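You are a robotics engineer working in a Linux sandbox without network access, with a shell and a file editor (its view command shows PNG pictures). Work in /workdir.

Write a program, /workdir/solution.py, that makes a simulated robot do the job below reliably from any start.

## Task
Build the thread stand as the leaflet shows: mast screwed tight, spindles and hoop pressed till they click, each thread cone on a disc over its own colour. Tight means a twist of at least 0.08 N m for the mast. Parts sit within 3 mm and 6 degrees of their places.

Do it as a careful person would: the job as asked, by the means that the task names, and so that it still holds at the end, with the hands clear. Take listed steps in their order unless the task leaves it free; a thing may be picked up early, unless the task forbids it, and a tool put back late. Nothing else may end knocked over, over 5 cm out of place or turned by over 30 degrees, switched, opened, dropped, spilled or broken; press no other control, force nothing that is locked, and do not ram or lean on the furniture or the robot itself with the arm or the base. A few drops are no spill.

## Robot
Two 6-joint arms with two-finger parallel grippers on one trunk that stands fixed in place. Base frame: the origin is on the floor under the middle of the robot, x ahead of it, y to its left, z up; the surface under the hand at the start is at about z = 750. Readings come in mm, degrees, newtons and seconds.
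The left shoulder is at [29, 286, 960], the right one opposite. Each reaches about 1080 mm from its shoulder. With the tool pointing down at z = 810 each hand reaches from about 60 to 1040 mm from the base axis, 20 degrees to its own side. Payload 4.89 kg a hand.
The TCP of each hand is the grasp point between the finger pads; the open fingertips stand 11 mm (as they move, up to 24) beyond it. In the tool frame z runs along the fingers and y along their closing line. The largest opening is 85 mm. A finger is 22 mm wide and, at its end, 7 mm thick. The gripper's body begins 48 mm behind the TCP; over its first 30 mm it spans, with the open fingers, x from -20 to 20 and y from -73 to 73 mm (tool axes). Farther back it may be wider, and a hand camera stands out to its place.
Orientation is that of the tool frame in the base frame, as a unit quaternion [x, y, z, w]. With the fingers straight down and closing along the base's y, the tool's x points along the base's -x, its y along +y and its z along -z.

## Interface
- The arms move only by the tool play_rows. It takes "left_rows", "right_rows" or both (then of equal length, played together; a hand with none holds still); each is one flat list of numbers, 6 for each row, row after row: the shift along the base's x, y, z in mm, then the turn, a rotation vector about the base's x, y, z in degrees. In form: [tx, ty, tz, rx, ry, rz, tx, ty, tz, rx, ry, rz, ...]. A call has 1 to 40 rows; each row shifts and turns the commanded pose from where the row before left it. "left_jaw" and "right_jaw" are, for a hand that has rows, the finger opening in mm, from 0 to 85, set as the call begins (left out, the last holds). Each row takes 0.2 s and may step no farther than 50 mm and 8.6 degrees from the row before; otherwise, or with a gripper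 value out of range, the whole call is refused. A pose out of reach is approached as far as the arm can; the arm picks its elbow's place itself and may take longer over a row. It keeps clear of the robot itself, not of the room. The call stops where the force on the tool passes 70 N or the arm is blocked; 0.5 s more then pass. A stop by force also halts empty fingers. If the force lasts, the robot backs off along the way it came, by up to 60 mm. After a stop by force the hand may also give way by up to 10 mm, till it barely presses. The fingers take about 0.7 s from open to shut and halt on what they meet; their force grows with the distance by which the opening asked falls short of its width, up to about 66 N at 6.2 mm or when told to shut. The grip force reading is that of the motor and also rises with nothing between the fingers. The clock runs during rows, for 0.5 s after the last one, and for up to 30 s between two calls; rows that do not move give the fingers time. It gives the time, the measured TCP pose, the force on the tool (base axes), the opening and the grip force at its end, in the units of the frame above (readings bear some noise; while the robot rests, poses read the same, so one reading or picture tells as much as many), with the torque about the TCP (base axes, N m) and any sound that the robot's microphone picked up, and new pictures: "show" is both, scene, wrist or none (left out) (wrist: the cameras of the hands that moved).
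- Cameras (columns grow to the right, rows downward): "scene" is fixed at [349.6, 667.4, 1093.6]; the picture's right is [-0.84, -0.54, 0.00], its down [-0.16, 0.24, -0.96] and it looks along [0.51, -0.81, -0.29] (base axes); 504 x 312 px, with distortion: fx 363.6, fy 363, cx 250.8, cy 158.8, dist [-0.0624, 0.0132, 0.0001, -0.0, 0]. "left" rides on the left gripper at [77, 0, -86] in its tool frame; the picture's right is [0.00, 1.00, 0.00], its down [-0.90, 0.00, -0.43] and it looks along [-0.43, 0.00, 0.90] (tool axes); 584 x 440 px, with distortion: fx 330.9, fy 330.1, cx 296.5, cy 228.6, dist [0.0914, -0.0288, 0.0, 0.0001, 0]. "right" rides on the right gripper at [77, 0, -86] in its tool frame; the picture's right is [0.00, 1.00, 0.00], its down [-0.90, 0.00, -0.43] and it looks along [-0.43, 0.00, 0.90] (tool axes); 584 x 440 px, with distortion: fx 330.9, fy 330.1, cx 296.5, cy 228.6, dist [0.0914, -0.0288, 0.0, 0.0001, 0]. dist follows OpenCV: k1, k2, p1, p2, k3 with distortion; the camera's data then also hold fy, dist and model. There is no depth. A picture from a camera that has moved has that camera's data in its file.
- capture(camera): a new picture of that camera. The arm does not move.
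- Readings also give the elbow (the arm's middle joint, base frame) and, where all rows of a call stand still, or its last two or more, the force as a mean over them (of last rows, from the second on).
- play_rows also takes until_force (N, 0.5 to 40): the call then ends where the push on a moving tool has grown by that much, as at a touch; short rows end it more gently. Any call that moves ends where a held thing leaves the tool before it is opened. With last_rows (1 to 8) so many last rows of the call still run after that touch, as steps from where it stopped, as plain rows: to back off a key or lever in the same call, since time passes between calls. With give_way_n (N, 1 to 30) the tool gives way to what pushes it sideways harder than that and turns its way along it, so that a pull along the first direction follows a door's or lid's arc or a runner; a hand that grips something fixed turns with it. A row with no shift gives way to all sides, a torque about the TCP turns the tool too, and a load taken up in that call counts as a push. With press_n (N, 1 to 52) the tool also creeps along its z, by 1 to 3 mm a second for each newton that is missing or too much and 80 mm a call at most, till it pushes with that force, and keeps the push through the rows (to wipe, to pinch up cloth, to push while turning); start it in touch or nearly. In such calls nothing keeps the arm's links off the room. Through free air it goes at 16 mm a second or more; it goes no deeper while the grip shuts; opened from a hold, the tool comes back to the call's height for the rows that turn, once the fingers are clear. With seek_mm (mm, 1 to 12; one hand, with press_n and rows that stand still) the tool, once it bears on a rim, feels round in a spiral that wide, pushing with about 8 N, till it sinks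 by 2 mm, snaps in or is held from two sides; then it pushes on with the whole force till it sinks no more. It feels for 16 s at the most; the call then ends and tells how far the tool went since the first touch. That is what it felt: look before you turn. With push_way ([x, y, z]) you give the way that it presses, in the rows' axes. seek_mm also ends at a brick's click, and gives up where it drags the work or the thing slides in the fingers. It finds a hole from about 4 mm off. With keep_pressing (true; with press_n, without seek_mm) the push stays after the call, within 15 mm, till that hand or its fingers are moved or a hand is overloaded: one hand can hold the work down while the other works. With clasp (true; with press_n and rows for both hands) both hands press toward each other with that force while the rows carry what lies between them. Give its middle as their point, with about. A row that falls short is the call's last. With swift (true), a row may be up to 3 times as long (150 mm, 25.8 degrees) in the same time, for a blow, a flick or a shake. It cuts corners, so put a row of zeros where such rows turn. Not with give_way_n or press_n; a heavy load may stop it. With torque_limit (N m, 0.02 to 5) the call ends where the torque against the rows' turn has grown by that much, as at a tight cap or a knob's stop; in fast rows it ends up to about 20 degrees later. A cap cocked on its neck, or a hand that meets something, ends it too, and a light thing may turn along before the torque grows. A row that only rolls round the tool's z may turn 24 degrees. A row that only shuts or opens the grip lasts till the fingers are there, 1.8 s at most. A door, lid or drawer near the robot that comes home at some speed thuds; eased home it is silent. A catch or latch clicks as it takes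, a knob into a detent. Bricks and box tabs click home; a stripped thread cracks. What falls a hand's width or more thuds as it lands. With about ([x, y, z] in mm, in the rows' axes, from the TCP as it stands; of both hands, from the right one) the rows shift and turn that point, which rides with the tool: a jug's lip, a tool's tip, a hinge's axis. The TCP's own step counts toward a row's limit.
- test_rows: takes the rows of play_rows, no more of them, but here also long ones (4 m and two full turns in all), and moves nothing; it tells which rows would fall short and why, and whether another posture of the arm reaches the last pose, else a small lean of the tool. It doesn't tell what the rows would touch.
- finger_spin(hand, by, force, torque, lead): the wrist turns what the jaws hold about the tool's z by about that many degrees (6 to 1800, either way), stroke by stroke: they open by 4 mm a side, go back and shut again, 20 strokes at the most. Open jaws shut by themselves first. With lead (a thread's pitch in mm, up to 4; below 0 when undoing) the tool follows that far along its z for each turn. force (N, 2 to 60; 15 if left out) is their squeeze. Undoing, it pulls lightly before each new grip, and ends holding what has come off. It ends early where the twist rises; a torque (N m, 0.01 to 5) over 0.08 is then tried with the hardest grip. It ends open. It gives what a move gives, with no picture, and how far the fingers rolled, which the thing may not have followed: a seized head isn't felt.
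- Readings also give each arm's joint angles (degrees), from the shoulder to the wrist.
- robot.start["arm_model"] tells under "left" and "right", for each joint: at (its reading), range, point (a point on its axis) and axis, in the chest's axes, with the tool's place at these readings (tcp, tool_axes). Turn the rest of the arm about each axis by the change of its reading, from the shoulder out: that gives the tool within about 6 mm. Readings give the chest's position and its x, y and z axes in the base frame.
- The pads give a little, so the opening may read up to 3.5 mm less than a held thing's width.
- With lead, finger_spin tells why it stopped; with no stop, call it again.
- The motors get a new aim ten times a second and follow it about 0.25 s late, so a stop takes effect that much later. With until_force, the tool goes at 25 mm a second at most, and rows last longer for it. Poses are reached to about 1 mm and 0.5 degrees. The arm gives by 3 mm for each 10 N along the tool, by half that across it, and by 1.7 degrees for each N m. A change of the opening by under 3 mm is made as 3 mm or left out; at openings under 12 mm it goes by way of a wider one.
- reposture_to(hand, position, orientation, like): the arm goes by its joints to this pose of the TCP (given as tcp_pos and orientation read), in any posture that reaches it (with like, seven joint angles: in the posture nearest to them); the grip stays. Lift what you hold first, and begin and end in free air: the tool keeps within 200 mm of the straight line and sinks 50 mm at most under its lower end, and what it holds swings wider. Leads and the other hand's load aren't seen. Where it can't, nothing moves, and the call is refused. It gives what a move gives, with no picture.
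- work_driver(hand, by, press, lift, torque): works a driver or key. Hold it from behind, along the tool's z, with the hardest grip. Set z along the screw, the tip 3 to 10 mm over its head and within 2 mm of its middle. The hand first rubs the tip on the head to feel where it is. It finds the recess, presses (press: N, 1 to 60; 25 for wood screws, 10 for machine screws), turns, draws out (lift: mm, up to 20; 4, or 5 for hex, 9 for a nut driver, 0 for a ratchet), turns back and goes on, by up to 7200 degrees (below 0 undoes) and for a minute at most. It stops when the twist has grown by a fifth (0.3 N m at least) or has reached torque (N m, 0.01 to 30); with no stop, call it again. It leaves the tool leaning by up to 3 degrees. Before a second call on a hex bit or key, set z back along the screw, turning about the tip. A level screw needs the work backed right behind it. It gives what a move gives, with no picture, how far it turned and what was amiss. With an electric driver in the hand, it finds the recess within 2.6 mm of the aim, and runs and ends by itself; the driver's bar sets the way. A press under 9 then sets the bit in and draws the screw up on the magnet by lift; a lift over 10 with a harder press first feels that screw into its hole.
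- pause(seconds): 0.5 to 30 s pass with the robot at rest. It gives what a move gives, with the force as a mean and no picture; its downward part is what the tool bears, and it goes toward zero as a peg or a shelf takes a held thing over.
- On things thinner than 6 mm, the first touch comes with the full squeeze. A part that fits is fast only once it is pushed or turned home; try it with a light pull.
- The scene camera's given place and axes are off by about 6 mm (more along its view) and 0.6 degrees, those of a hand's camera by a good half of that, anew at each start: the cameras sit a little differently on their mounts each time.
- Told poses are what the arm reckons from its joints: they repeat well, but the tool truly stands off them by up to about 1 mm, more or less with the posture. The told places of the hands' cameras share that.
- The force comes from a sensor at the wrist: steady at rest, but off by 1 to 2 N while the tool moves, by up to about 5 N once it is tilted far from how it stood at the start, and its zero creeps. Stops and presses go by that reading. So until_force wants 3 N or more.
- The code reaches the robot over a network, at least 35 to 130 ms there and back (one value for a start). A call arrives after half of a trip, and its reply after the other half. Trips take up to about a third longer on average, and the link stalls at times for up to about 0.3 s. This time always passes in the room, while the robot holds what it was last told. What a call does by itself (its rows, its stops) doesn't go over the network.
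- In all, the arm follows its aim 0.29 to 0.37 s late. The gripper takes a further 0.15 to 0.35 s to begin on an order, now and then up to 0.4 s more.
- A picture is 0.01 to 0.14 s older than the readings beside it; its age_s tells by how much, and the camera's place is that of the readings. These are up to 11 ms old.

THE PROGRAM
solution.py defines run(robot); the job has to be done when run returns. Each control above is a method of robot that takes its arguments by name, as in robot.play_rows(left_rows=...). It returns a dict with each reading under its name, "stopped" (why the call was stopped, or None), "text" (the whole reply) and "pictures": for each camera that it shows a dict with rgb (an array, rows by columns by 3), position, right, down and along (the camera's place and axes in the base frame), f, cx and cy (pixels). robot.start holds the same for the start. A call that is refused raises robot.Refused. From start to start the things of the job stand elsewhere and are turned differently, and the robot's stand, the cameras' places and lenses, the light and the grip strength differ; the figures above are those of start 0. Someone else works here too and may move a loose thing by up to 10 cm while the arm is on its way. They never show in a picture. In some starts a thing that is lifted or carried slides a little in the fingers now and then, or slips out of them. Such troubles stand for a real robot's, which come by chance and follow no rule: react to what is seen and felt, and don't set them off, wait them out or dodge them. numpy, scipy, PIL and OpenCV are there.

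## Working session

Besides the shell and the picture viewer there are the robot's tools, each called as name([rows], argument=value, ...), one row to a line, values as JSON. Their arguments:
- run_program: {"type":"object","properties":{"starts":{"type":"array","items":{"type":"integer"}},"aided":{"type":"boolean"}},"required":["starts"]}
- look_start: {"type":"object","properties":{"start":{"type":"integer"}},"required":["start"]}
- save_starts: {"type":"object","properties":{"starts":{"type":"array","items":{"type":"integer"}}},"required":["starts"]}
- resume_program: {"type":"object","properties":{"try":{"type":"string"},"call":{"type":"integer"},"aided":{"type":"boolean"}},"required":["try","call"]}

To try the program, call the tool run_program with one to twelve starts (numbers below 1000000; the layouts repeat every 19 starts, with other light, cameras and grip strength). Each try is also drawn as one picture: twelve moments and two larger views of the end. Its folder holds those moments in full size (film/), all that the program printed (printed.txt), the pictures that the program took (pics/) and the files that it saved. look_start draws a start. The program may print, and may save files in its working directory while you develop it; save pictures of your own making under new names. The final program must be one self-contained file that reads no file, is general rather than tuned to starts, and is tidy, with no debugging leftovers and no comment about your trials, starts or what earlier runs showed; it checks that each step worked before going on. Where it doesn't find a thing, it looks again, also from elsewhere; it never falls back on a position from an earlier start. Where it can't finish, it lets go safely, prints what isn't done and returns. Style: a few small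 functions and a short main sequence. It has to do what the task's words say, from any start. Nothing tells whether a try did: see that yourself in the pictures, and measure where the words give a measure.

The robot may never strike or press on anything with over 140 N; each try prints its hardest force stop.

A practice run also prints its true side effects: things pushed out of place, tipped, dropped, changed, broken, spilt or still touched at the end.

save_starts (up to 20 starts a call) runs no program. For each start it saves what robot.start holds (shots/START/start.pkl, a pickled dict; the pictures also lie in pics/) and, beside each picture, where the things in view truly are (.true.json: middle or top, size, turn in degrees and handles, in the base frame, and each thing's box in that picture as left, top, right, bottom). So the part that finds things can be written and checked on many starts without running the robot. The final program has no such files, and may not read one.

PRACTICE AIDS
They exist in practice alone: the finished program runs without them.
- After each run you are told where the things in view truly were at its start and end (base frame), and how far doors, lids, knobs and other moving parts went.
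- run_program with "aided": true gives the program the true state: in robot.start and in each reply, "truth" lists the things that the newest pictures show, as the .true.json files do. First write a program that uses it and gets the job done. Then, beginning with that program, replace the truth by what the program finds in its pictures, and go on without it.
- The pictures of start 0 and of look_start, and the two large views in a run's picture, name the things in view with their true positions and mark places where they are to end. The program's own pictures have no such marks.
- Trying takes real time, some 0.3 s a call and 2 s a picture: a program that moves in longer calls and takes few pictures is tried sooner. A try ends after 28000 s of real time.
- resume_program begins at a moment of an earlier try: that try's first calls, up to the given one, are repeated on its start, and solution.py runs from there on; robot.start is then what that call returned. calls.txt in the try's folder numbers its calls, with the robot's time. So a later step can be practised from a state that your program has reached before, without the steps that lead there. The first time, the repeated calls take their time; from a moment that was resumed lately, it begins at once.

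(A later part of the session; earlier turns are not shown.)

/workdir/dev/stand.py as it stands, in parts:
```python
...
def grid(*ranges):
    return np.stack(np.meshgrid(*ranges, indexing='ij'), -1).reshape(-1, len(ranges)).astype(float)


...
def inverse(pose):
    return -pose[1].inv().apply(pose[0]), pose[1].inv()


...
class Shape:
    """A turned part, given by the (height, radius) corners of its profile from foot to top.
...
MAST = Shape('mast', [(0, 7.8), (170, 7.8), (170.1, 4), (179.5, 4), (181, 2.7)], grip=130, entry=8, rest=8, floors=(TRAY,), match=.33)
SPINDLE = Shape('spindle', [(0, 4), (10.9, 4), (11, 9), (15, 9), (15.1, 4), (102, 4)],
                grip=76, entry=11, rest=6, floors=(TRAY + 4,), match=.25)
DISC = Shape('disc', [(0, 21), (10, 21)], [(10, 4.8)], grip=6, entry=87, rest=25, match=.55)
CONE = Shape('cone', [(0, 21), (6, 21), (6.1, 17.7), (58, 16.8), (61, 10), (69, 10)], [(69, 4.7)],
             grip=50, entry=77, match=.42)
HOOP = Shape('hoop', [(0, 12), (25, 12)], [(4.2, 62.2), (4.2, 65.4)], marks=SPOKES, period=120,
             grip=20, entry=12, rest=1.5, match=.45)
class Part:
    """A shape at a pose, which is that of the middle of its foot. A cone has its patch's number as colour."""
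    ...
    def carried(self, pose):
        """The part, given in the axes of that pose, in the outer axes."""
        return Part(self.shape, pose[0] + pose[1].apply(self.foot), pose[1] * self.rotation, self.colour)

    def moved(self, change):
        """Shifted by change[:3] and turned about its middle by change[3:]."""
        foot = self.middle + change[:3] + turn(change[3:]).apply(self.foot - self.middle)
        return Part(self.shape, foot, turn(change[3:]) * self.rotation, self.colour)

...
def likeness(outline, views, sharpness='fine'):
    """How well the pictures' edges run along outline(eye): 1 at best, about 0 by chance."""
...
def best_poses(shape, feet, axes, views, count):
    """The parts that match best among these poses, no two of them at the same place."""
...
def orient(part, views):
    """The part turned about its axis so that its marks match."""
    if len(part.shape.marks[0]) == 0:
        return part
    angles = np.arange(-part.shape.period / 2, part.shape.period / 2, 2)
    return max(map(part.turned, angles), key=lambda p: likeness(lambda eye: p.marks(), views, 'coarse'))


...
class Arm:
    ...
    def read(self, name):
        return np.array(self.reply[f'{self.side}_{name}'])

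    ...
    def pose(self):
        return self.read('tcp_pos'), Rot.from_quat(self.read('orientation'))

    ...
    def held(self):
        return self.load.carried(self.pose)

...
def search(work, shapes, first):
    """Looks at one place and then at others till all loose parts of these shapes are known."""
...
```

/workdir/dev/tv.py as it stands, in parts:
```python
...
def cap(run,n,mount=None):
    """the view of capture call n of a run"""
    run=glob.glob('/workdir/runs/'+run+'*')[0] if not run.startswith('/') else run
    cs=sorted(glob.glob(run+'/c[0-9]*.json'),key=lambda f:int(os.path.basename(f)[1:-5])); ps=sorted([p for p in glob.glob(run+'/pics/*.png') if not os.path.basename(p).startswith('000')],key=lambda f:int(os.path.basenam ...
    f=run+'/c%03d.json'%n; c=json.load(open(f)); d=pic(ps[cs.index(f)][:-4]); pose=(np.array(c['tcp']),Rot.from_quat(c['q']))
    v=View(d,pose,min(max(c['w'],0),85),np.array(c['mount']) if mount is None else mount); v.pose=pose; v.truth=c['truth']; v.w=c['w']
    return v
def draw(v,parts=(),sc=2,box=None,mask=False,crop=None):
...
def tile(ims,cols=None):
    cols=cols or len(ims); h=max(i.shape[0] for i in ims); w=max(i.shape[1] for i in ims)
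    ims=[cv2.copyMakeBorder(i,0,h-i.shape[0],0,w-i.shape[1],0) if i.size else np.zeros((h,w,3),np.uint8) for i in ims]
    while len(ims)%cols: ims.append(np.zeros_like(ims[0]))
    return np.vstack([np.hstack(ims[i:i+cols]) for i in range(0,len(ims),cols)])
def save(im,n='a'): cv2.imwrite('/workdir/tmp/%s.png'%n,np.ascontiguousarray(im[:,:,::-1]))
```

```bash
cd /workdir; cat > dev/lg <<'E'
#!/bin/sh
# lg RUN from-pattern count
awk -v p="$2" -v n="${3:-30}" '!f && $0 ~ p {f=1} f && n-->0' /workdir/runs/$1/log.txt | sed "s/; the commanded pose is now the measured one//; s/ play / /; s/  */ /g" | cut -c1-${4:-170}
E
chmod +x dev/lg; dev/lg 013_start19 'plan mast' 26; echo; dev/lg 013_start25 'plan mast' 34;  echo; dev/lg 013_start28 'check_load' 24 230
```

```text
plan mast[ 884.7 -251.5 758.0] l0 h0 -> right held [ 0.0 0.0 142.4] t0 
 #45 t127 r rows=18 jaw=31.6 [ 884.4 -251.8 970.2] h-7 l0 F [ 1.1 -0.3 0.6] Mz 0.01 w 31.5 0.0 
 #46 picture
recheck mast[ 884.9 -250.7 758.0] l0 h0 d[0.2 0.8] m0.69 
 #47 t129 r rows=3 [ 884.7 -250.2 962.3] h-7 l0 F [ 0.7 -0.3 -0.2] Mz 0.01 w 31.5 0.1 
 #48 t133 r until_force=5 rows=16 [ 884.9 -250.5 900.5] h-7 l0 F [ 0.3 -0.5 0.7] Mz 0.0 w 31.5 0.1 
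 #49 picture
recheck mast[ 884.5 -250.7 758.0] l0 h0 d[-0.4 0.1] m0.64 
 #50 t136 r rows=6 jaw=0.0 [ 884.9 -250.5 900.6] h-7 l0 F [ 0.0 -0.2 0.6] Mz -0.01 w 16.0 42.2 
 #51 t138 r rows=5 [ 884.6 -250.6 950.5] h-7 l0 F [-0.1 -0.8 -0.9] Mz -0.03 w 16.0 41.4 
 #52 t141 r rows=13 [728.2 -30.9 949.0] h3 l0 F [ 0.9 -1.3 -0.5] Mz 0.0 w 16.0 41.6 
 #53 picture
check_load [ 2.7 -0.5 139.0] ax[0.6 0.2] mast[726.0 -30.7 810.0] l1 h10 m0.42 
check_base True base[726.8 -29.7 750.1] l0 h-19 err[-0.2 -0.7 0.1] m0.88 
hover rest [730.9 -29.5 925.0] 
 #54 t143 r rows=3 [731.0 -29.5 931.4] h4 l0 F [-0.7 0.3 -0.8] Mz 0.0 w 16.0 42.2 
 #55 t144 r rows=3 [730.9 -29.4 929.9] h4 l1 F [ 0.0 -0.5 0.3] Mz -0.01 w 16.0 41.8 
 #56 t145 r until_force=5 rows=5 [728.1 -29.1 928.0] h4 l1 F [-4.4 -0.2 -0.8] Mz 0.0 w 16.0 42.2 ['stopped in row 3 (right hand): the force on the tool changed by as much
 #57 t147 r rows=3 [731.0 -29.1 932.0] h4 l1 F [ 0.2 0.0 -0.8] Mz -0.01 w 15.5 42.0 
 #58 t148 r rows=3 [731.5 -29.8 930.6] h4 l1 F [ 0.0 -0.3 -1.3] Mz 0.0 w 15.5 42.4 
 #59 t149 r rows=3 [732.4 -29.2 930.3] h4 l0 F [ 0.2 -1.0 -0.7] Mz -0.01 w 15.5 41.8 
 #60 t151 r until_force=5 rows=5 [732.1 -29.2 928.6] h4 l0 F [ 0.2 -1.5 0.1] Mz 0.0 w 15.5 41.3 ['stopped in row 3 (right hand): the force on the tool changed by as much 
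 #61 t152 r rows=3 [732.4 -28.9 930.5] h4 l0 F [ 0.4 -0.7 -0.8] Mz -0.02 w 15.5 42.2 
 #62 t154 r rows=3 [731.0 -29.0 931.2] h3 l1 F [-0.4 0.1 -1.0] Mz -0.03 w 15.5 42.2 
 #63 t155 r rows=3 [731.5 -28.0 930.2] h4 l1 F [-0.2 -0.2 -0.4] Mz -0.01 w 15.5 41.7 
 #64 t156 r until_force=5 rows=5 [730.7 -27.8 928.4] h4 l0 F [1.0 0.3 0.3] Mz -0.01 w 15.5 41.4 ['stopped in row 4 (right hand): the force on the tool changed by as much 

plan mast[ 886.2 -150.2 758.0] l0 h0 -> right held [ -0.0 0.0 142.4] t0 
 #46 t126 l rows=16 [ 499.4 419.6 1079.9] h-0 l0 F [-0.3 0.0 0.2] Mz 0.01 w 85.1 0.0 
 #47 t131 r rows=21 jaw=31.6 [ 885.3 -149.9 970.6] h-4 l0 F [ 0.2 -0.5 0.0] Mz 0.01 w 31.7 0.1 
 #48 picture
recheck mast[ 886.0 -149.5 758.0] l0 h0 d[-0.2 0.7] m0.64 
 #49 t132 r rows=3 [ 886.1 -149.2 962.4] h-5 l0 F [ 0.1 -0.6 0.5] Mz 0.0 w 31.7 0.2 
 #50 t136 r until_force=5 rows=16 [ 886.2 -149.9 901.0] h-4 l0 F [ 0.0 -0.6 -0.1] Mz 0.01 w 31.7 0.1 
 #51 picture
recheck mast[ 886.1 -149.6 758.0] l0 h0 d[ 0.1 -0.0] m0.59 
 #52 t139 r rows=6 jaw=0.0 [ 886.2 -149.9 901.1] h-4 l0 F [ 0.1 -0.8 0.1] Mz 0.01 w 16.1 44.7 
 #53 t140 r rows=5 [ 886.5 -149.8 950.8] h-4 l0 F [ 0.1 -0.2 -1.1] Mz 0.0 w 16.1 44.8 
 #54 t145 r rows=17 [704.5 56.1 949.6] h-1 l0 F [ 0.5 0.2 -0.4] Mz 0.02 w 16.1 44.7 
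 #55 picture
check_load [ 1.2 -0.3 141.2] ax[0.4 0.1] mast[703.3 55.8 808.4] l0 h3 m0.59 
check_base True base[705.6 55.6 750.1] l0 h-27 err[ 0.6 -0.4 0.1] m0.86 
hover rest [707.7 55.6 927.3] 
 #56 t146 r rows=3 [707.4 55.8 933.1] h-1 l0 F [ 0.2 -0.4 -1.4] Mz 0.02 w 16.1 44.6 
 #57 t148 r rows=3 [708.2 54.8 932.2] h-1 l1 F [ 0.4 -0.4 -1.0] Mz 0.01 w 16.1 44.7 
 #58 t149 r until_force=5 rows=5 [706.8 55.9 928.7] h-1 l1 F [-0.5 -0.9 0.6] Mz 0.01 w 16.1 44.8 ['stopped in row 3 (right hand): the force on the tool changed by as much
 #59 t153 r rows=18 [704.3 54.3 928.3] h-121 l1 F [ 4.6 4.6 -0.8] Mz 0.03 w 16.1 44.9 
 #60 t155 r until_force=9 rows=7 [704.4 54.3 928.3] h-122 l1 F [ 1.3 1.0 -1.3] Mz -0.01 w 16.1 44.9 ['stopped in row 6 (right hand): the force on the tool changed by as m
thread_bites True 
 #61 t157 r rows=6 jaw=31.6 [704.4 54.4 928.3] h-122 l1 F [ 0.7 -0.1 0.3] Mz 0.01 w 31.7 0.1 
 #62 t159 r rows=6 [703.3 53.8 998.4] h-122 l1 F [ 0.5 -0.5 -0.5] Mz 0.0 w 31.7 0.1 
 #63 t164 r rows=21 jaw=31.6 [ 705.3 55.3 1016.1] h0 l0 F [0.3 0.2 0.2] Mz 0.0 w 31.7 0.1 
 #64 t168 r until_force=5 rows=18 [705.6 55.4 945.8] h0 l0 F [ 0.3 -0.3 0.2] Mz 0.02 w 31.7 0.0 
 #65 t231 r fing by=1800 force=20 torque=0.1 lead=1.2 [705.0 55.7 943.2] h-120 l1 F [ 0.5 -0.3 -0.1] Mz 0.0 w 24.9 0.1 ['fingers rolled: 1020.0', 'strokes: 7']
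 #66 t293 r fing by=1800 force=20 torque=0.1 lead=1.2 [704.7 55.6 940.0] h-121 l0 F [ 0.1 -0.7 0.2] Mz 0.0 w 24.9 0.1 ['fingers rolled: 900.0', 'strokes: 6']
 #67 t317 r fing by=1800 force=20 torque=0.1 lead=1.2 [705.7 55.8 940.0] h-1 l0 F [ 0.0 -0.2 -0.1] Mz 0.0 w 24.9 0.1 ['fingers rolled: 105.0', 'strokes: 3', 'stopped: the
 #68 t320 r rows=6 jaw=40.9 [705.7 55.7 940.0] h-1 l0 F [ 0.2 -0.1 0.0] Mz -0.01 w 40.7 0.0 
 #69 t321 r rows=6 [ 705.5 55.9 1010.3] h-1 l0 F [ 0.4 -0.5 0.1] Mz -0.02 w 40.7 0.2 
plan spindle[ 765.7 -101.4 762.0] l0 h-0 err[ 1.7 -0.4 0.0] -> right held [-0.0 -0.0 88.5] t0 
 #70 t325 r rows=14 jaw=24.0 [ 765.8 -102.4 920.6] h53 l0 F [-0.2 -0.3 0.2] Mz 0.01 w 23.5 0.1 
 #71 picture

check_load [ 21.9 0.3 143.8] ax[-9.3 -0.1] mast[734.6 17.2 803.6] l1 h4 m0.14 
check_base True base[734.4 17.2 749.4] l0 h33 err[-0.6 1.2 -0.6] m0.83 
hover rest [732.8 17.4 930.8] 
 #56 t147 r rows=3 [732.8 17.1 937.0] h-4 l9 F [-0.2 0.4 -1.1] Mz 0.0 w 16.1 65.8 
 #57 t148 r rows=3 [732.9 17.4 935.7] h-4 l9 F [ 0.0 0.6 -1.3] Mz -0.02 w 16.1 65.9 
 #58 t150 r until_force=5 rows=5 [732.7 17.7 927.9] h-4 l9 F [-0.4 0.7 -1.0] Mz -0.01 w 16.1 65.7 
 #59 t154 r rows=18 [738.2 18.8 933.1] h-125 l9 F [ 1.8 -1.4 9.1] Mz -0.06 w 20.0 65.9 
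 #60 t156 r until_force=9 rows=7 [738.1 18.3 939.6] h-125 l9 F [ 0.4 -0.9 5.1] Mz -0.06 w 18.5 65.3 ['stopped in row 4 (right hand): the force on the tool changed by as much as was asked; the commanded pose now lies on the']
thread_bites True 
 #61 t157 r rows=3 [739.1 18.0 939.9] h-125 l9 F [ 1.0 -1.1 4.0] Mz -0.07 w 17.9 65.8 
 #62 t158 r rows=3 [738.0 17.9 942.6] h-125 l9 F [ 0.6 -1.2 5.4] Mz -0.07 w 17.7 66.2 
 #63 t160 r rows=3 [739.1 17.9 942.8] h-125 l9 F [ 0.6 -1.1 2.8] Mz -0.05 w 17.7 65.6 
 #64 t161 r rows=3 [739.1 17.8 944.5] h-125 l9 F [ 0.0 -1.3 4.5] Mz -0.08 w 17.2 66.1 
 #65 t164 r rows=6 jaw=31.6 [739.8 17.8 946.0] h-125 l9 F [ 0.0 -0.3 -0.3] Mz -0.03 w 32.0 0.1 
 #66 t166 r rows=6 [ 741.2 28.4 1010.8] h-125 l9 F [-0.3 -0.3 -0.6] Mz -0.03 w 32.0 0.2 
 #67 t171 r rows=22 jaw=31.6 [ 734.4 16.4 1015.4] h0 l0 F [-0.2 0.3 0.0] Mz 0.0 w 32.0 0.1 
 #68 t175 r until_force=5 rows=18 [734.2 16.5 944.8] h0 l0 F [-0.2 0.0 0.3] Mz 0.01 w 32.0 0.1 
 #69 t178 r fing by=1800 force=20 torque=0.1 lead=1.2 [734.2 16.5 944.9] h0 l0 F [-0.3 0.2 0.3] Mz 0.01 w 0.0 52.5 ['fingers rolled: 0.0', 'strokes: 0', 'stopped: the jaws are shut, and hold nothing']
 #70 t180 r fing by=1800 force=20 torque=0.1 lead=1.2 [734.2 16.5 944.9] h0 l0 F [-0.3 0.1 0.2] Mz 0.0 w 0.0 52.6 ['fingers rolled: 0.0', 'strokes: 0', 'stopped: the jaws are shut, and hold nothing']
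 #71 t182 r fing by=1800 force=20 torque=0.1 lead=1.2 [734.2 16.5 944.9] h0 l0 F [-0.4 0.1 0.2] Mz 0.01 w 0.0 52.6 ['fingers rolled: 0.0', 'strokes: 0', 'stopped: the jaws are shut, and hold nothing']
 #72 t184 r fing by=1800 force=20 torque=0.1 lead=1.2 [734.2 16.5 944.9] h0 l0 F [-0.3 0.1 0.2] Mz 0.01 w 0.0 52.8 ['fingers rolled: 0.0', 'strokes: 0', 'stopped: the jaws are shut, and hold nothing']
 #73 t186 r fing by=1800 force=20 torque=0.1 lead=1.2 [734.1 16.5 944.9] h0 l0 F [-0.3 0.1 0.4] Mz 0.01 w 0.0 52.4 ['fingers rolled: 0.0', 'strokes: 0', 'stopped: the jaws are shut, and hold nothing']
 #74 t189 r fing by=1800 force=20 torque=0.1 lead=1.2 [734.2 16.5 944.9] h0 l0 F [-0.3 0.1 0.2] Mz 0.01 w 0.0 52.9 ['fingers rolled: 0.0', 'strokes: 0', 'stopped: the jaws are shut, and hold nothing']
PRINT Trying again: the mast does not get tight.
```

```bash
cd /workdir; dev/lg 013_start28 'check_base' 22; grep -h -A0 "check_load" runs/013_start{22,27,30}/log.txt; cat > tmp/t.py <<'E'
from tv import *
import re
ims=[]
for s in (19,22,25,27,28,30):
    L=open('runs/013_start%d/log.txt'%s).read().split('\n'); k=[i for i,l in enumerate(L) if l.startswith('check_load')][0]
    n=int(re.search(r'#(\d+)',L[k-1]).group(1)); v=cap('013_start%d'%s,n)
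    ims.append(draw(v,[],1.6,crop=(240,90,360,440)))
save(tile(ims))
E
dev/py tmp/t.py
```

```text
check_base True base[867.9 20.7 750.1] l0 h29 err[1.9 0.7 0.1] m0.89 
 #39 t107 l until_force=5 rows=18 [869.0 21.2 790.3] h-60 l0 F [-0.1 0.0 0.6] Mz 0.02 w 40.0 0.0 
 #40 t110 l rows=6 jaw=16.0 [866.6 20.9 790.6] h-60 l0 F [-5.9 0.9 0.6] Mz -0.27 w 23.9 64.8 
 #41 t113 l rows=14 [731.5 22.6 787.8] h-59 l0 F [9.3 0.2 0.2] Mz 0.03 w 23.7 63.7 
 #42 t116 l rows=6 jaw=39.7 [731.6 22.6 787.8] h-59 l0 F [ 1.0 -0.4 0.1] Mz 0.01 w 40.3 0.0 
 #43 t118 l rows=6 [728.9 21.3 860.3] h-59 l0 F [ 0.4 0.0 -0.4] Mz 0.0 w 40.3 0.1 
 #44 t122 l rows=18 jaw=85.0 [ 600.7 21.4 1055.9] h-0 l3 F [ 0.4 -0.7 0.6] Mz 0.01 w 84.8 0.1 
 #45 picture
find_base base[736.9 17.3 750.7] l0 h33 err[1.9 1.3 0.7] m0.91 (0.6s)
plan mast[ 934.4 -199.8 758.0] l0 h0 -> right held [ 18.1 0.0 141.2] t8 
 #46 t127 l rows=17 [ 499.9 420.0 1079.6] h-0 l0 F [ 0.8 -0.7 0.1] Mz 0.01 w 84.8 0.1 
 #47 t132 r rows=21 jaw=31.6 [ 922.9 -198.8 969.9] h-7 l8 F [-0.5 0.5 -0.5] Mz 0.0 w 31.7 0.0 
 #48 picture
recheck mast[ 934.3 -199.9 758.0] l0 h0 d[-0.1 -0.0] m0.58 
 #49 t133 r rows=3 [ 924.0 -198.4 962.0] h-7 l8 F [-0.5 0.6 -0.5] Mz 0.01 w 31.7 0.0 
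 #50 t137 r until_force=5 rows=16 [ 932.1 -199.4 900.2] h-8 l8 F [ 0.0 0.0 -0.4] Mz 0.0 w 31.7 0.0 
 #51 picture
recheck mast[ 933.7 -199.5 758.0] l0 h0 d[-0.6 0.3] m0.53 
 #52 t140 r rows=6 jaw=0.0 [ 932.1 -199.4 900.0] h-8 l8 F [-0.5 0.4 -0.7] Mz 0.0 w 15.6 65.3 
 #53 t141 r rows=5 [ 932.1 -199.5 950.0] h-8 l8 F [-0.5 0.4 -1.7] Mz -0.02 w 15.6 65.4 
 #54 t146 r rows=17 [735.6 17.0 949.1] h-4 l8 F [-0.5 0.4 -1.1] Mz 0.01 w 16.1 66.2 
 #55 picture
check_load [  3.9  -0.2 141.6] ax[-1.6  0.2] mast[670.0 -89.0 807.8] l2 h7 m0.41 
--
check_load [  1.0  -0.8 138.9] ax[ 0.9 -0.1] mast[644.4 -36.7 808.7] l0 h-10 m0.45 
--
check_load [  3.0  -0.7 139.7] ax[0.3 0.1] mast[729.7  17.6 809.4] l1 h3 m0.40 
--
check_load [  1.6  -0.8 138.9] ax[ 0.8 -0.0] mast[729.0  16.5 809.3] l0 h-6 m0.42 
```

View /workdir/tmp/a.png

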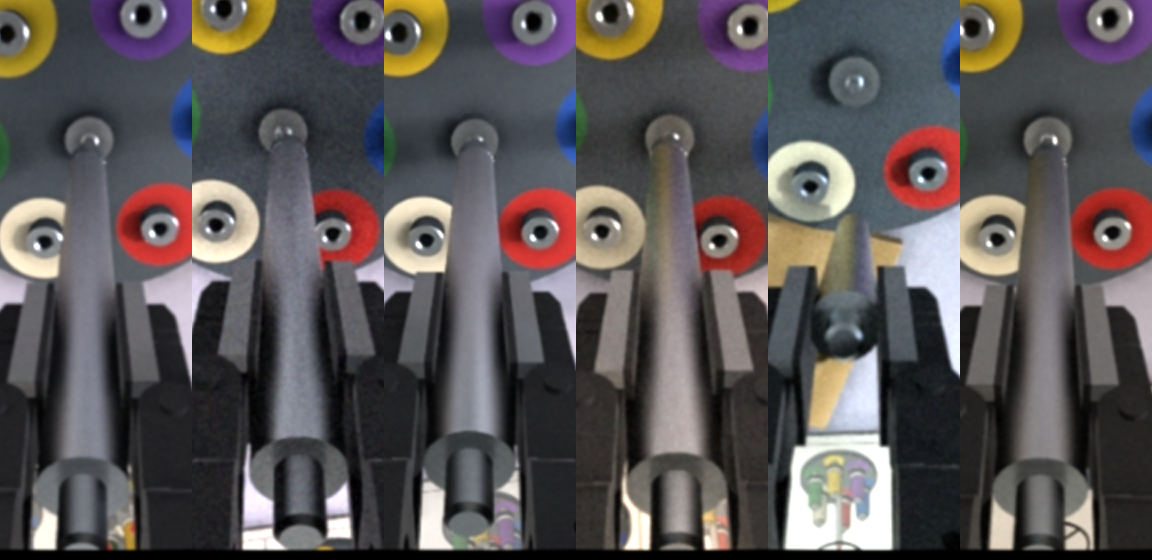

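```bash
cd /workdir; ls runs/013_start28/film; grep -n -A9 "find_parts mast" runs/013_start28/log.txt | head -10; sed -n '64,72p' runs/013_start28/calls.txt | cut -c1-900; cat > tmp/t.py <<'E'
from tv import *
save(tile([draw(cap('013_start28',n),[],.9) for n in (48,51,55)]))
E
dev/py tmp/t.py
```

```text
00_0s.png
01_11s.png
02_29s.png
03_47s.png
04_64s.png
05_82s.png
06_110s.png
07_122s.png
08_140s.png
09_157s.png
10_175s.png
11_193s.png
54:find_parts mast 1/1
55-     mast[ 934.4 -199.8  758.0] l0 h0 m0.48 (1.8s)
56-find_parts spindle 6/6
57-     spindle[ 869.1 -149.6  762.0] l0 h-0 err[54.1  0.4  0.0] m0.49
58-     spindle[ 814.3 -149.6  762.0] l0 h0 err[-0.7  0.4  0.0] m0.47
59-     spindle[ 869.6 -199.5  762.0] l0 h0 err[54.6  0.5  0.0] m0.44
60-     spindle[ 814.2 -249.4  762.0] l0 h0 err[-0.8  0.6  0.0] m0.42
61-     spindle[ 869.2 -249.5  762.0] l0 h0 err[54.2  0.5  0.0] m0.40
62-     spindle[ 814.2 -199.7  762.0] l0 h0 err[-0.8  0.3  0.0] m0.39 (3.1s)
63-find_parts hoop 1/1
64 160.8 s play_rows
65 164.0 s play_rows
66 165.8 s play_rows
67 170.9 s play_rows
68 175.2 s play_rows
69 177.7 s finger_spin
70 179.9 s finger_spin
71 182.0 s finger_spin
72 184.2 s finger_spin
```

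View /workdir/tmp/a.png

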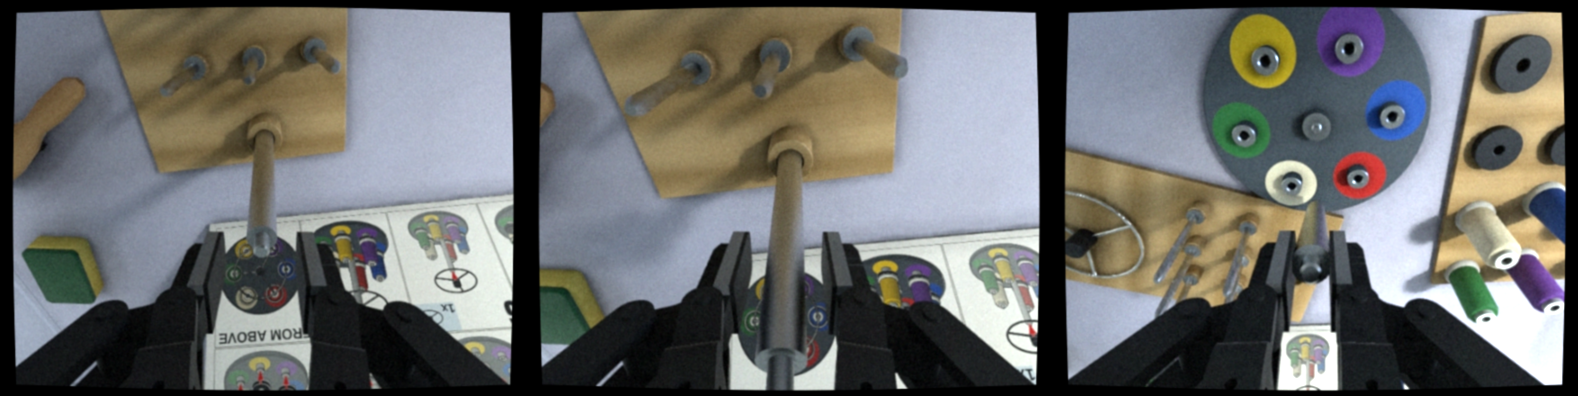

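```bash
cd /workdir; dev/lg 013_start19 'PRINT' 17; echo; dev/lg 013_start27 'PRINT' 30 | grep -v picture; echo; grep -E "^(check_load|hover|PRINT)" runs/013_start25/log.txt | grep -v hover | cut -c1-120
```

```text
PRINT Trying again: the mast does not go on.
 #74 t170 r rows=3 [731.0 -30.7 960.5] h4 l1 F [ 1.0 -0.1 -1.2] Mz -0.02 w 15.5 42.1 
 #75 t174 r rows=16 [ 885.1 -251.1 951.4] h-7 l0 F [ 0.2 -1.1 -0.3] Mz 0.0 w 15.5 41.8 
 #76 t178 r until_force=5 rows=14 [ 885.5 -250.2 900.9] h-7 l0 F [-0.4 0.4 0.8] Mz 0.0 w 15.5 42.1 ['stopped in row 14 (right hand): the force on the tool changed by as m
 #77 t180 r rows=6 jaw=31.6 [ 885.5 -250.2 900.9] h-7 l0 F [0.1 0.2 0.7] Mz 0.01 w 31.5 0.1 
 #78 t182 r rows=6 [ 885.8 -251.0 970.8] h-7 l0 F [ 0.6 0.2 -0.3] Mz -0.03 w 31.5 0.0 
 #79 t186 r rows=17 jaw=85.0 [ 674.2 56.4 1020.6] h-45 l10 F [ 0.5 -0.2 -0.2] Mz -0.02 w 85.3 0.0 
 #80 picture
 #81 t190 r rows=14 jaw=85.0 [ 705.1 -30.9 1065.8] h-0 l8 F [ 0.1 0.1 -0.3] Mz 0.0 w 85.3 0.0 
 #82 picture
 #83 t194 r rows=14 jaw=85.0 [ 673.5 -117.2 1020.5] h45 l9 F [ 0.0 -0.7 0.7] Mz 0.0 w 85.3 0.0 
 #84 picture
find_parts mast 1/1
 mast[664.7 86.6 754.2] l91 h-17 m0.47 (27.9s)
plan mast[664.7 86.6 754.2] l91 h-17 -> None 
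PRINT Trying again: there is no way to take the mast.
plan mast[664.7 86.6 754.2] l91 h-17 -> None 

PRINT Trying again: the mast does not go on.
 #77 t168 r rows=3 [650.3 -37.6 960.9] h-5 l1 F [-0.2 -0.3 -1.1] Mz -0.02 w 15.7 44.7 
 #78 t172 r rows=13 [ 785.6 -250.2 950.6] h6 l0 F [-0.7 -0.1 -0.8] Mz 0.01 w 15.7 44.8 
 #79 t175 r until_force=5 rows=14 [ 786.0 -250.2 900.8] h6 l1 F [ 0.0 -0.4 0.3] Mz 0.0 w 15.7 44.6 ['stopped in row 14 (right hand): the force on the tool changed by as m
 #80 t177 r rows=6 jaw=31.6 [ 786.0 -250.2 900.8] h6 l1 F [-0.6 -0.5 0.1] Mz 0.0 w 31.6 0.1 
 #81 t179 r rows=6 [ 786.3 -250.6 970.6] h6 l1 F [-0.6 0.2 -0.4] Mz -0.01 w 31.6 0.0 
 #82 t183 r rows=17 jaw=85.0 [ 593.8 48.4 1021.1] h-45 l10 F [-0.1 -0.3 0.2] Mz 0.01 w 85.3 0.0 
 #84 t187 r rows=14 jaw=85.0 [ 624.8 -36.8 1065.3] h-0 l8 F [-0.4 -0.3 0.2] Mz -0.03 w 85.3 0.1 
 #86 t190 r rows=14 jaw=85.0 [ 593.1 -124.6 1020.9] h45 l9 F [-1.4 0.2 0.7] Mz -0.02 w 85.3 0.0 
find_parts mast 1/1
 mast[891.2 -57.3 750.2] l90 h0 m0.45 (25.1s)
plan mast[891.2 -57.3 750.2] l90 h0 -> left held [89.0 0.0 86.4] t55 
 #88 t220 r rows=15 [ 500.4 -419.4 1079.9] h-0 l0 F [-0.5 0.5 -0.3] Mz -0.02 w 85.3 0.0 
 #89 t226 l rows=29 jaw=31.6 [880.0 103.7 827.6] h94 l34 F [0.2 1.7 1.0] Mz -0.01 w 32.1 0.0 
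recheck mast[888.0 -57.0 750.2] l90 h0 d[-3.2 0.3] m0.38 
 #91 t227 l rows=3 [878.4 100.9 821.9] h93 l35 F [0.6 1.7 0.5] Mz -0.05 w 32.1 0.0 
 #92 t230 l until_force=5 rows=16 [878.5 85.0 800.4] h94 l35 F [0.0 1.3 1.3] Mz 0.0 w 32.1 0.1 ['stopped in row 8 (left hand): the force on the tool changed by as much as
PRINT Trying again: the fingers met something on their way to the mast.
 #93 t232 l rows=6 jaw=48.1 [878.3 85.2 800.6] h94 l35 F [-0.1 1.6 1.7] Mz -0.01 w 48.1 0.0 
 #94 t234 l rows=6 [876.0 125.6 857.2] h94 l35 F [-0.2 1.8 1.0] Mz -0.01 w 48.1 0.1 
 #95 t240 l rows=30 jaw=85.0 [ 821.8 171.8 1021.2] h-45 l10 F [ 0.5 -0.4 -0.5] Mz 0.0 w 84.8 0.0 
 #97 t244 l rows=14 jaw=85.0 [ 792.6 110.0 1065.6] h-0 l8 F [ 0.9 0.4 -0.8] Mz -0.01 w 84.8 0.1 
 #99 t248 l rows=14 jaw=85.0 [ 817.9 1.8 1020.4] h45 l9 F [ 1.0 -0.4 -1.0] Mz 0.01 w 84.8 0.0 

check_load [  1.2  -0.3 141.2] ax[0.4 0.1] mast[703.3  55.8 808.4] l0 h3 m0.59 
check_load [ 1.4 -0.1 85.8] ax[-0.6  0.1] spindle[761.7  26.8 799.6] l0 h-37 err[ 0.0 -0.2  2.6] m0.52 
check_load [ 0.8  0.0 85.5] ax[-0.1  0.1] spindle[758.9  90.7 800.0] l1 h-67 err[ 1.4 -0.4  3.0] m0.47 
PRINT Trying again: the spindle does not go on.
check_load [-2.0  0.2 89.3] ax[ 0.9 -0.0] spindle[760.4  90.5 796.3] l1 h-7 err[ 1.8 -0.5 -0.7] m0.47 
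check_load [-0.0  0.7 90.3] ax[-0.1 -0.1] spindle[703.0 120.3 795.9] l0 h13 err[-55.1  29.5  29.9] m0.42 
check_load [ 1.2 -0.0 86.6] ax[-0.5 -0.1] spindle[648.3  84.8 800.3] l0 h-47 err[-109.6   -6.0   34.3] m0.50 
check_load [-0.8  1.3 88.5] ax[ 0.3 -0.4] spindle[652.5  20.8 796.4] l0 h-97 err[-109.4   -6.3   30.4] m0.41 
PRINT Trying again: the spindle is not where it was.
check_load [-1.0  0.1 89.7] ax[ 0.3 -0.1] spindle[710.5  -8.4 794.9] l0 h43 err[ 1.4  0.5 -2.1] m0.46 
check_load [ 0.1  0.1 22.6] ax[-1.0  0.0] disc[762.9  26.3 889.9] l1 h53 err[-0.1  0.3  0.9] m0.60 
check_load [-0.6  0.0 24.8] ax[-0.6 -0.3] disc[758.6  91.3 887.9] l1 h-67 err[ 0.7 -0.8 -1.1] m0.65 
check_load [ 0.0 -0.1 24.1] ax[-9.3 -0.1] disc[701.3 119.9 888.3] l1 h-77 err[ 0.3 -1.2  0.3] m0.58 
check_load [-0.2  0.1 25.5] ax[-9.2  0.1] disc[647.4  85.0 887.5] l1 h-67 err[ 0.5 -1.0 -0.5] m0.59 
check_load [-0.1  0.2 25.2] ax[-9.3 -0.0] disc[650.0  21.0 888.4] l2 h73 err[0.1 0.0 0.4] m0.52 
check_load [-0.3  0.4 23.4] ax[-9.3 -0.0] disc[707.8  -7.3 890.0] l1 h93 err[-0.2 -0.2  1.0] m0.73 
check_load [ 7.3  0.3 59.5] ax[-8.2  0.3] cone4[649.2  20.6 889.5] l0 h33 err[-0.7 -0.2  2.0] m0.59 
check_load [ 7.2  0.2 58.7] ax[-7.6 -0.4] cone2[700.4 120.4 889.4] l0 h-37 err[-0.6  0.5  0.9] m0.56 
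check_load [ 1.1  0.0 59.9] ax[ 0.1 -0.2] cone0[761.5  28.0 889.8] l0 h-87 err[0.4 1.0 1.3] m0.58 
check_load [ 6.4  0.6 59.5] ax[-7.5  0.2] cone5[707.1  -7.9 888.9] l1 h53 err[-0.2 -0.2  1.4] m0.61 
check_load [ 6.9  0.4 58.9] ax[-7.6 -0.1] cone3[647.0  86.6 890.1] l0 h-57 err[-0.2  0.7  1.6] m0.63 
check_load [ 8.2 -0.1 59.3] ax[-8.0  0.2] cone1[758.4  91.7 889.3] l0 h-137 err[ 0.6 -0.3  0.8] m0.63 
check_load [ 0.0  0.0 31.9] ax[0.5 0.2] hoop[704.6  56.1 981.4] l0 h-87 m0.72 
```

```bash
cd /workdir; dev/lg 013_start25 '#71 ' 24 200; grep -c . runs/013_start25/log.txt; grep is_seen runs/013_start25/log.txt | cut -c1-100
```

```text
 #71 picture
recheck spindle[ 765.2 -101.0 762.0] l0 h-0 err[1.2 0.0 0.0] d[-0.5 0.4] m0.57 
 #72 t326 r rows=3 [ 765.6 -100.4 912.2] h53 l1 F [-0.2 -0.3 0.4] Mz 0.01 w 23.5 0.0 
 #73 t330 r until_force=5 rows=16 [ 765.5 -100.9 850.7] h53 l0 F [ 0.1 -0.5 0.6] Mz 0.01 w 23.5 0.0 
 #74 picture
recheck spindle[ 765.1 -101.2 762.0] l0 h-0 err[ 1.1 -0.2 0.0] d[-0.1 -0.3] m0.59 
 #75 t333 r rows=6 jaw=0.0 [ 765.5 -100.9 850.7] h53 l0 F [-0.2 -0.5 0.6] Mz 0.0 w 7.9 44.5 
 #76 t335 r rows=5 [ 765.1 -100.8 901.1] h53 l0 F [ 0.0 -0.3 -0.3] Mz -0.01 w 7.9 44.7 
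 #77 t338 r rows=14 [762.8 27.0 885.4] h16 l0 F [ 0.2 -0.6 0.6] Mz 0.02 w 7.9 44.9 
 #78 picture
check_load [ 1.4 -0.1 85.8] ax[-0.6 0.1] spindle[761.7 26.8 799.6] l0 h-37 err[ 0.0 -0.2 2.6] m0.52 
check_base True base[705.8 55.9 750.5] l0 h-27 err[ 0.8 -0.1 0.5] m0.79 
hover rest [763.3 26.7 858.3] 
 #79 t340 r rows=3 [763.6 26.4 869.4] h16 l1 F [ 0.1 0.1 -0.2] Mz 0.01 w 7.9 44.5 
 #80 t341 r rows=3 [763.6 26.2 868.4] h16 l1 F [-0.1 -0.2 0.2] Mz 0.0 w 7.9 44.6 
 #81 t342 r until_force=5 rows=7 [763.0 27.9 860.0] h16 l1 F [ 0.3 0.0 -2.6] Mz 0.01 w 7.9 44.5 ['stopped in row 5 (right hand): the force on the tool changed by as much as was asked; the commanded po
 #82 t344 r rows=3 [763.1 27.9 860.5] h16 l1 F [-0.2 -0.2 -2.4] Mz 0.01 w 7.9 44.5 
 #83 t345 r rows=3 [763.3 27.8 860.8] h16 l1 F [ 0.1 -0.3 0.3] Mz 0.0 w 7.9 44.7 
 #84 t349 r press_n=20.1 rows=16 [763.7 27.6 854.7] h16 l1 F [-2.9 -1.6 20.9] Mz 0.01 w 7.9 44.9 ['heard: snap']
 #85 t350 r rows=3 [763.4 27.3 854.6] h16 l1 F [-0.8 -0.1 8.6] Mz 0.01 w 7.9 44.8 
 #86 t352 r rows=3 [763.3 27.3 854.6] h16 l1 F [0.8 0.9 5.1] Mz 0.02 w 7.9 44.8 
 #87 t353 r rows=3 [763.3 27.2 854.6] h15 l1 F [1.0 0.9 3.4] Mz 0.0 w 7.9 45.2 
 #88 t354 r rows=3 [763.5 27.3 854.6] h15 l1 F [ 0.6 -0.1 2.9] Mz 0.0 w 7.9 45.2 
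 #89 t356 r rows=6 jaw=24.0 [762.9 27.1 854.0] h16 l1 F [ 0.2 -0.4 0.1] Mz -0.01 w 24.4 0.0 
654
is_seen True spindle[763.7  27.2 762.4] l0 h-27 err[ 1.7 -0.8 -3.6]  m0.54
is_seen True spindle[703.0 119.7 766.3] l0 h-27 err[-55.0  28.7   0.3]  m0.51
is_seen True spindle[649.3  85.0 763.2] l0 h-27 err[-108.7   -6.0   -2.8]  m0.56
is_seen True spindle[653.2  20.6 766.2] l0 h-27 err[-108.8   -6.4    0.2]  m0.49
is_seen False spindle[ 827.8 -111.3  762.0] l0 h-0 err[62.8 40.7  0.0]  m-0.14
is_seen True disc[760.9  27.5 781.4] l0 h-27 err[-0.1  0.5  0.4]  m0.71
is_seen True disc[757.5  90.6 780.4] l0 h-27 err[-0.5 -0.4 -0.6]  m0.56
is_seen True disc[701.3 119.9 780.9] l0 h-27 err[ 0.3 -1.1 -0.1]  m0.56
is_seen True disc[647.7  85.0 779.8] l0 h-27 err[ 0.7 -1.0 -1.2]  m0.59
is_seen True disc[650.7  21.2 780.5] l0 h-27 err[ 0.7  0.2 -0.5]  m0.65
is_seen True disc[707.1  -7.4 781.3] l0 h-27 err[-0.9  0.6  0.3]  m0.70
is_seen True cone4[650.4  20.0 793.3] l0 h-27 err[-1.6  0.0  1.8]  m0.74
is_seen True cone2[701.2 120.9 792.4] l0 h-27 err[0.2 0.9 1.9]  m0.75
is_seen True cone0[761.1  26.9 792.8] l0 h-27 err[ 0.1 -0.1  2.3]  m0.67
is_seen True cone5[707.3  -7.2 791.7] l0 h-27 err[-0.7 -0.2  0.2]  m0.67
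is_seen True cone3[647.1  85.0 793.1] l0 h-27 err[-0.9  1.0  1.6]  m0.71
is_seen True cone1[758.0  91.3 793.1] l0 h-27 err[-0.0  0.3  1.6]  m0.67
```

```bash
cd /workdir; cat > tmp/t.py <<'E'
from tv import *
v=cap('013_start28',55)
G=grid(np.arange(-10,10.1,1),np.arange(100,200,1.5),np.arange(-60,60,1.))
ax=np.c_[np.sin(np.radians(G[:,2])),0*G[:,0],-np.cos(np.radians(G[:,2]))]
ft=np.c_[G[:,0],0*G[:,0],0*G[:,0]+8]-ax*G[:,1:2]
t=time.time(); ps=best_poses(MAST,v.pose[0]+v.pose[1].apply(ft),v.pose[1].apply(ax),[v],3); print(time.time()-t,len(G))
for p in ps:
    q=p.carried(inverse(v.pose)); print(q.foot,np.degrees(np.arctan2(q.axis[0],-q.axis[2])),likeness(p.outline,[v]),p.foot)
c=(240,170,360,380)
save(tile([draw(v,[],3,crop=c)]+[draw(v,[p],3,crop=c) for p in ps[:2]]))
E
dev/py tmp/t.py; python3 - <<'E'
import numpy as np
print(open('/workdir/runs/013_start28/log.txt').read().split('find_parts hoop')[1][:80])
E
```

```text
1.3657221794128418 168840
[-62.29   0.    85.52] 42.99997250975872 0.3940167977785127 [809.35  11.74 873.42]
[-86.86   0.    68.18] 52.99996607288479 0.2979462644751977 [831.12  10.23 894.11]
[-51.04  -0.   178.22] 16.999987159821575 0.41936825449813 [811.53  11.5  780.06]
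 1/1
     hoop[ 690.5 -233.1  758.0] l0 h34 m0.76 (2.4s)
  #36 t97 r play rows=1
```

View /workdir/tmp/a.png

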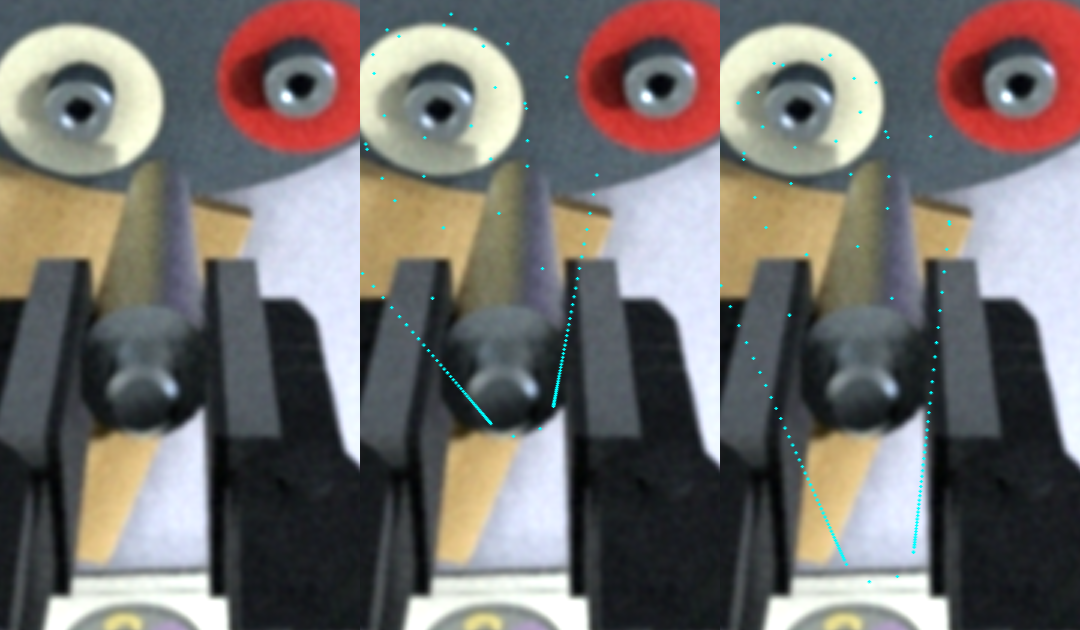

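```bash
cd /workdir; cat > tmp/t.py <<'E'
from tv import *
import re
SH=dict(mast=MAST,spindle=SPINDLE,disc=DISC,cone=CONE,hoop=HOOP)
ims=[]
for s in (19,22,25,27,28,30):
    run='013_start%d'%s; L=open('runs/%s/log.txt'%run).read().split('\n'); last=None
    for k,l in enumerate(L):
        if l.startswith('recheck'):
            m=re.match(r'recheck ([a-z]+)\d?\[(.*?)\]',l); g=cap(run,int(re.search(r'#(\d+)',L[k-1]).group(1)))
            p=Part(SH[m.group(1)],np.array(m.group(2).split(),float)); held=p.carried(inverse(g.pose)); held=held.moved(np.r_[0,-held.middle[1],0,0,0,0])
        if l.startswith('check_load'):
            v=cap(run,int(re.search(r'#(\d+)',L[k-1]).group(1))); h=held.carried(v.pose)
            if h.shape is HOOP: h=orient(h,[v])
            ds=np.arange(-4,50,.5); sc=np.array([likeness(h.moved(np.r_[0,0,-d,0,0,0]).outline,[v]) for d in ds])
            far=np.abs(ds)>4; print(s,h.shape.name,'at0 %.2f best %.1f %.2f  far %.1f %.2f'%(sc[8],ds[sc.argmax()],sc.max(),ds[far][sc[far].argmax()],sc[far].max()))
            if s==25 and h.shape is SPINDLE and len(ims)<4: ims+=[draw(v,[],3,crop=(260,130,340,350)),draw(v,[h],3,crop=(260,130,340,350))]
save(tile(ims))
E
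dev/py tmp/t.py
```

```text
19 mast at0 0.40 best 0.0 0.40  far 19.5 0.38
22 mast at0 0.24 best -1.0 0.45  far 19.0 0.31
25 mast at0 0.52 best 0.0 0.52  far 20.5 0.37
25 spindle at0 0.36 best -2.5 0.49  far 47.0 0.32
25 spindle at0 0.26 best -3.0 0.43  far 39.5 0.37
25 spindle at0 0.33 best 1.0 0.40  far 42.0 0.34
25 spindle at0 0.30 best 1.0 0.34  far 44.0 0.30
25 spindle at0 0.38 best -3.0 0.48  far 42.5 0.34
25 spindle at0 0.22 best 0.5 0.26  far 46.0 0.26
25 spindle at0 0.35 best 1.5 0.44  far 49.5 0.27
25 disc at0 0.53 best -1.0 0.58  far 8.5 0.25
25 disc at0 0.58 best 0.5 0.62  far 8.5 0.26
25 disc at0 0.44 best -0.5 0.49  far 9.0 0.15
25 disc at0 0.53 best 0.0 0.53  far 9.5 0.12
25 disc at0 0.44 best 0.0 0.44  far 9.5 0.08
25 disc at0 0.35 best -1.5 0.65  far 8.0 0.17
25 cone at0 0.45 best -1.0 0.53  far 4.5 0.32
25 cone at0 0.53 best -0.5 0.56  far 4.5 0.38
25 cone at0 0.55 best 0.0 0.55  far 4.5 0.40
25 cone at0 0.48 best -0.5 0.55  far 4.5 0.37
25 cone at0 0.55 best -0.5 0.59  far 4.5 0.34
25 cone at0 0.58 best -0.5 0.63  far 4.5 0.35
25 hoop at0 0.66 best -1.0 0.72  far 6.0 0.42
27 mast at0 0.30 best -0.5 0.37  far 15.5 0.29
28 mast at0 0.06 best 44.5 0.15  far 44.5 0.15
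30 mast at0 0.30 best 19.0 0.36  far 19.0 0.36
30 mast at0 0.28 best -1.0 0.38  far 19.0 0.34
```

View /workdir/tmp/a.png

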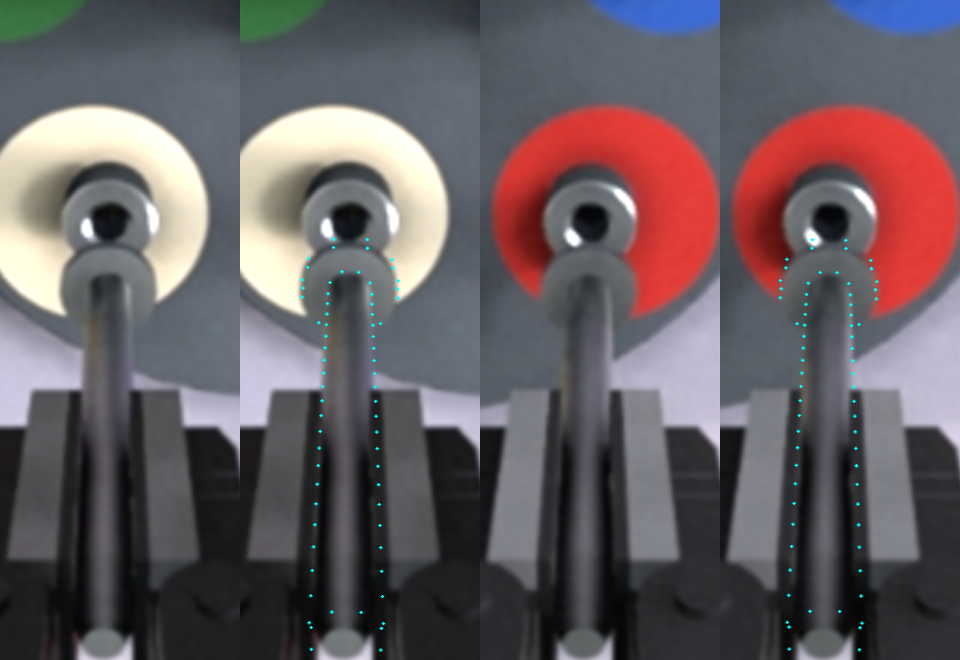

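```bash
cd /workdir; cat > tmp/t2.py <<'E'
from tv import *
import re
from scipy.optimize import minimize
run='013_start25'; L=open('runs/%s/log.txt'%run).read().split('\n'); S_=[]
for k,l in enumerate(L):
    m=re.match(r'recheck (spindle)\d?\[(.*?)\]',l)
    if m: S_.append((cap(run,int(re.search(r'#(\d+)',L[k-1]).group(1))),np.array(m.group(2).split(),float)))
S_=S_[:12]
def sh(x): return Shape('m',[(0,4),(x[0]-.1,4),(x[0],x[1]),(x[2],x[1]),(x[2]+.1,x[3]),(x[4],x[3]),(x[5],x[6])])
x0=np.array([11,9,15,4,99,102,2.3])
def f(x):
    s=sh(x); return -np.mean([likeness(Part(s,p).outline,[v]) for v,p in S_])
r=minimize(f,x0,method='Nelder-Mead',options=dict(initial_simplex=x0+np.vstack([np.zeros(7),np.diag([1,.3,1,.3,1,1,.3])]),maxfev=300)); print(r.x,r.fun,f(x0))
save(tile([draw(v,[],3,crop=(255,110,345,350)) for v,p in S_[:4]]+[draw(v,[Part(sh(r.x),p)],3,crop=(255,110,345,350)) for v,p in S_[1:2]]))
E
dev/py tmp/t2.py
```

```text
[ 10.96   9.    14.27   3.84  97.57 102.     1.97] -0.6788346267256115 -0.6163341857056858
```

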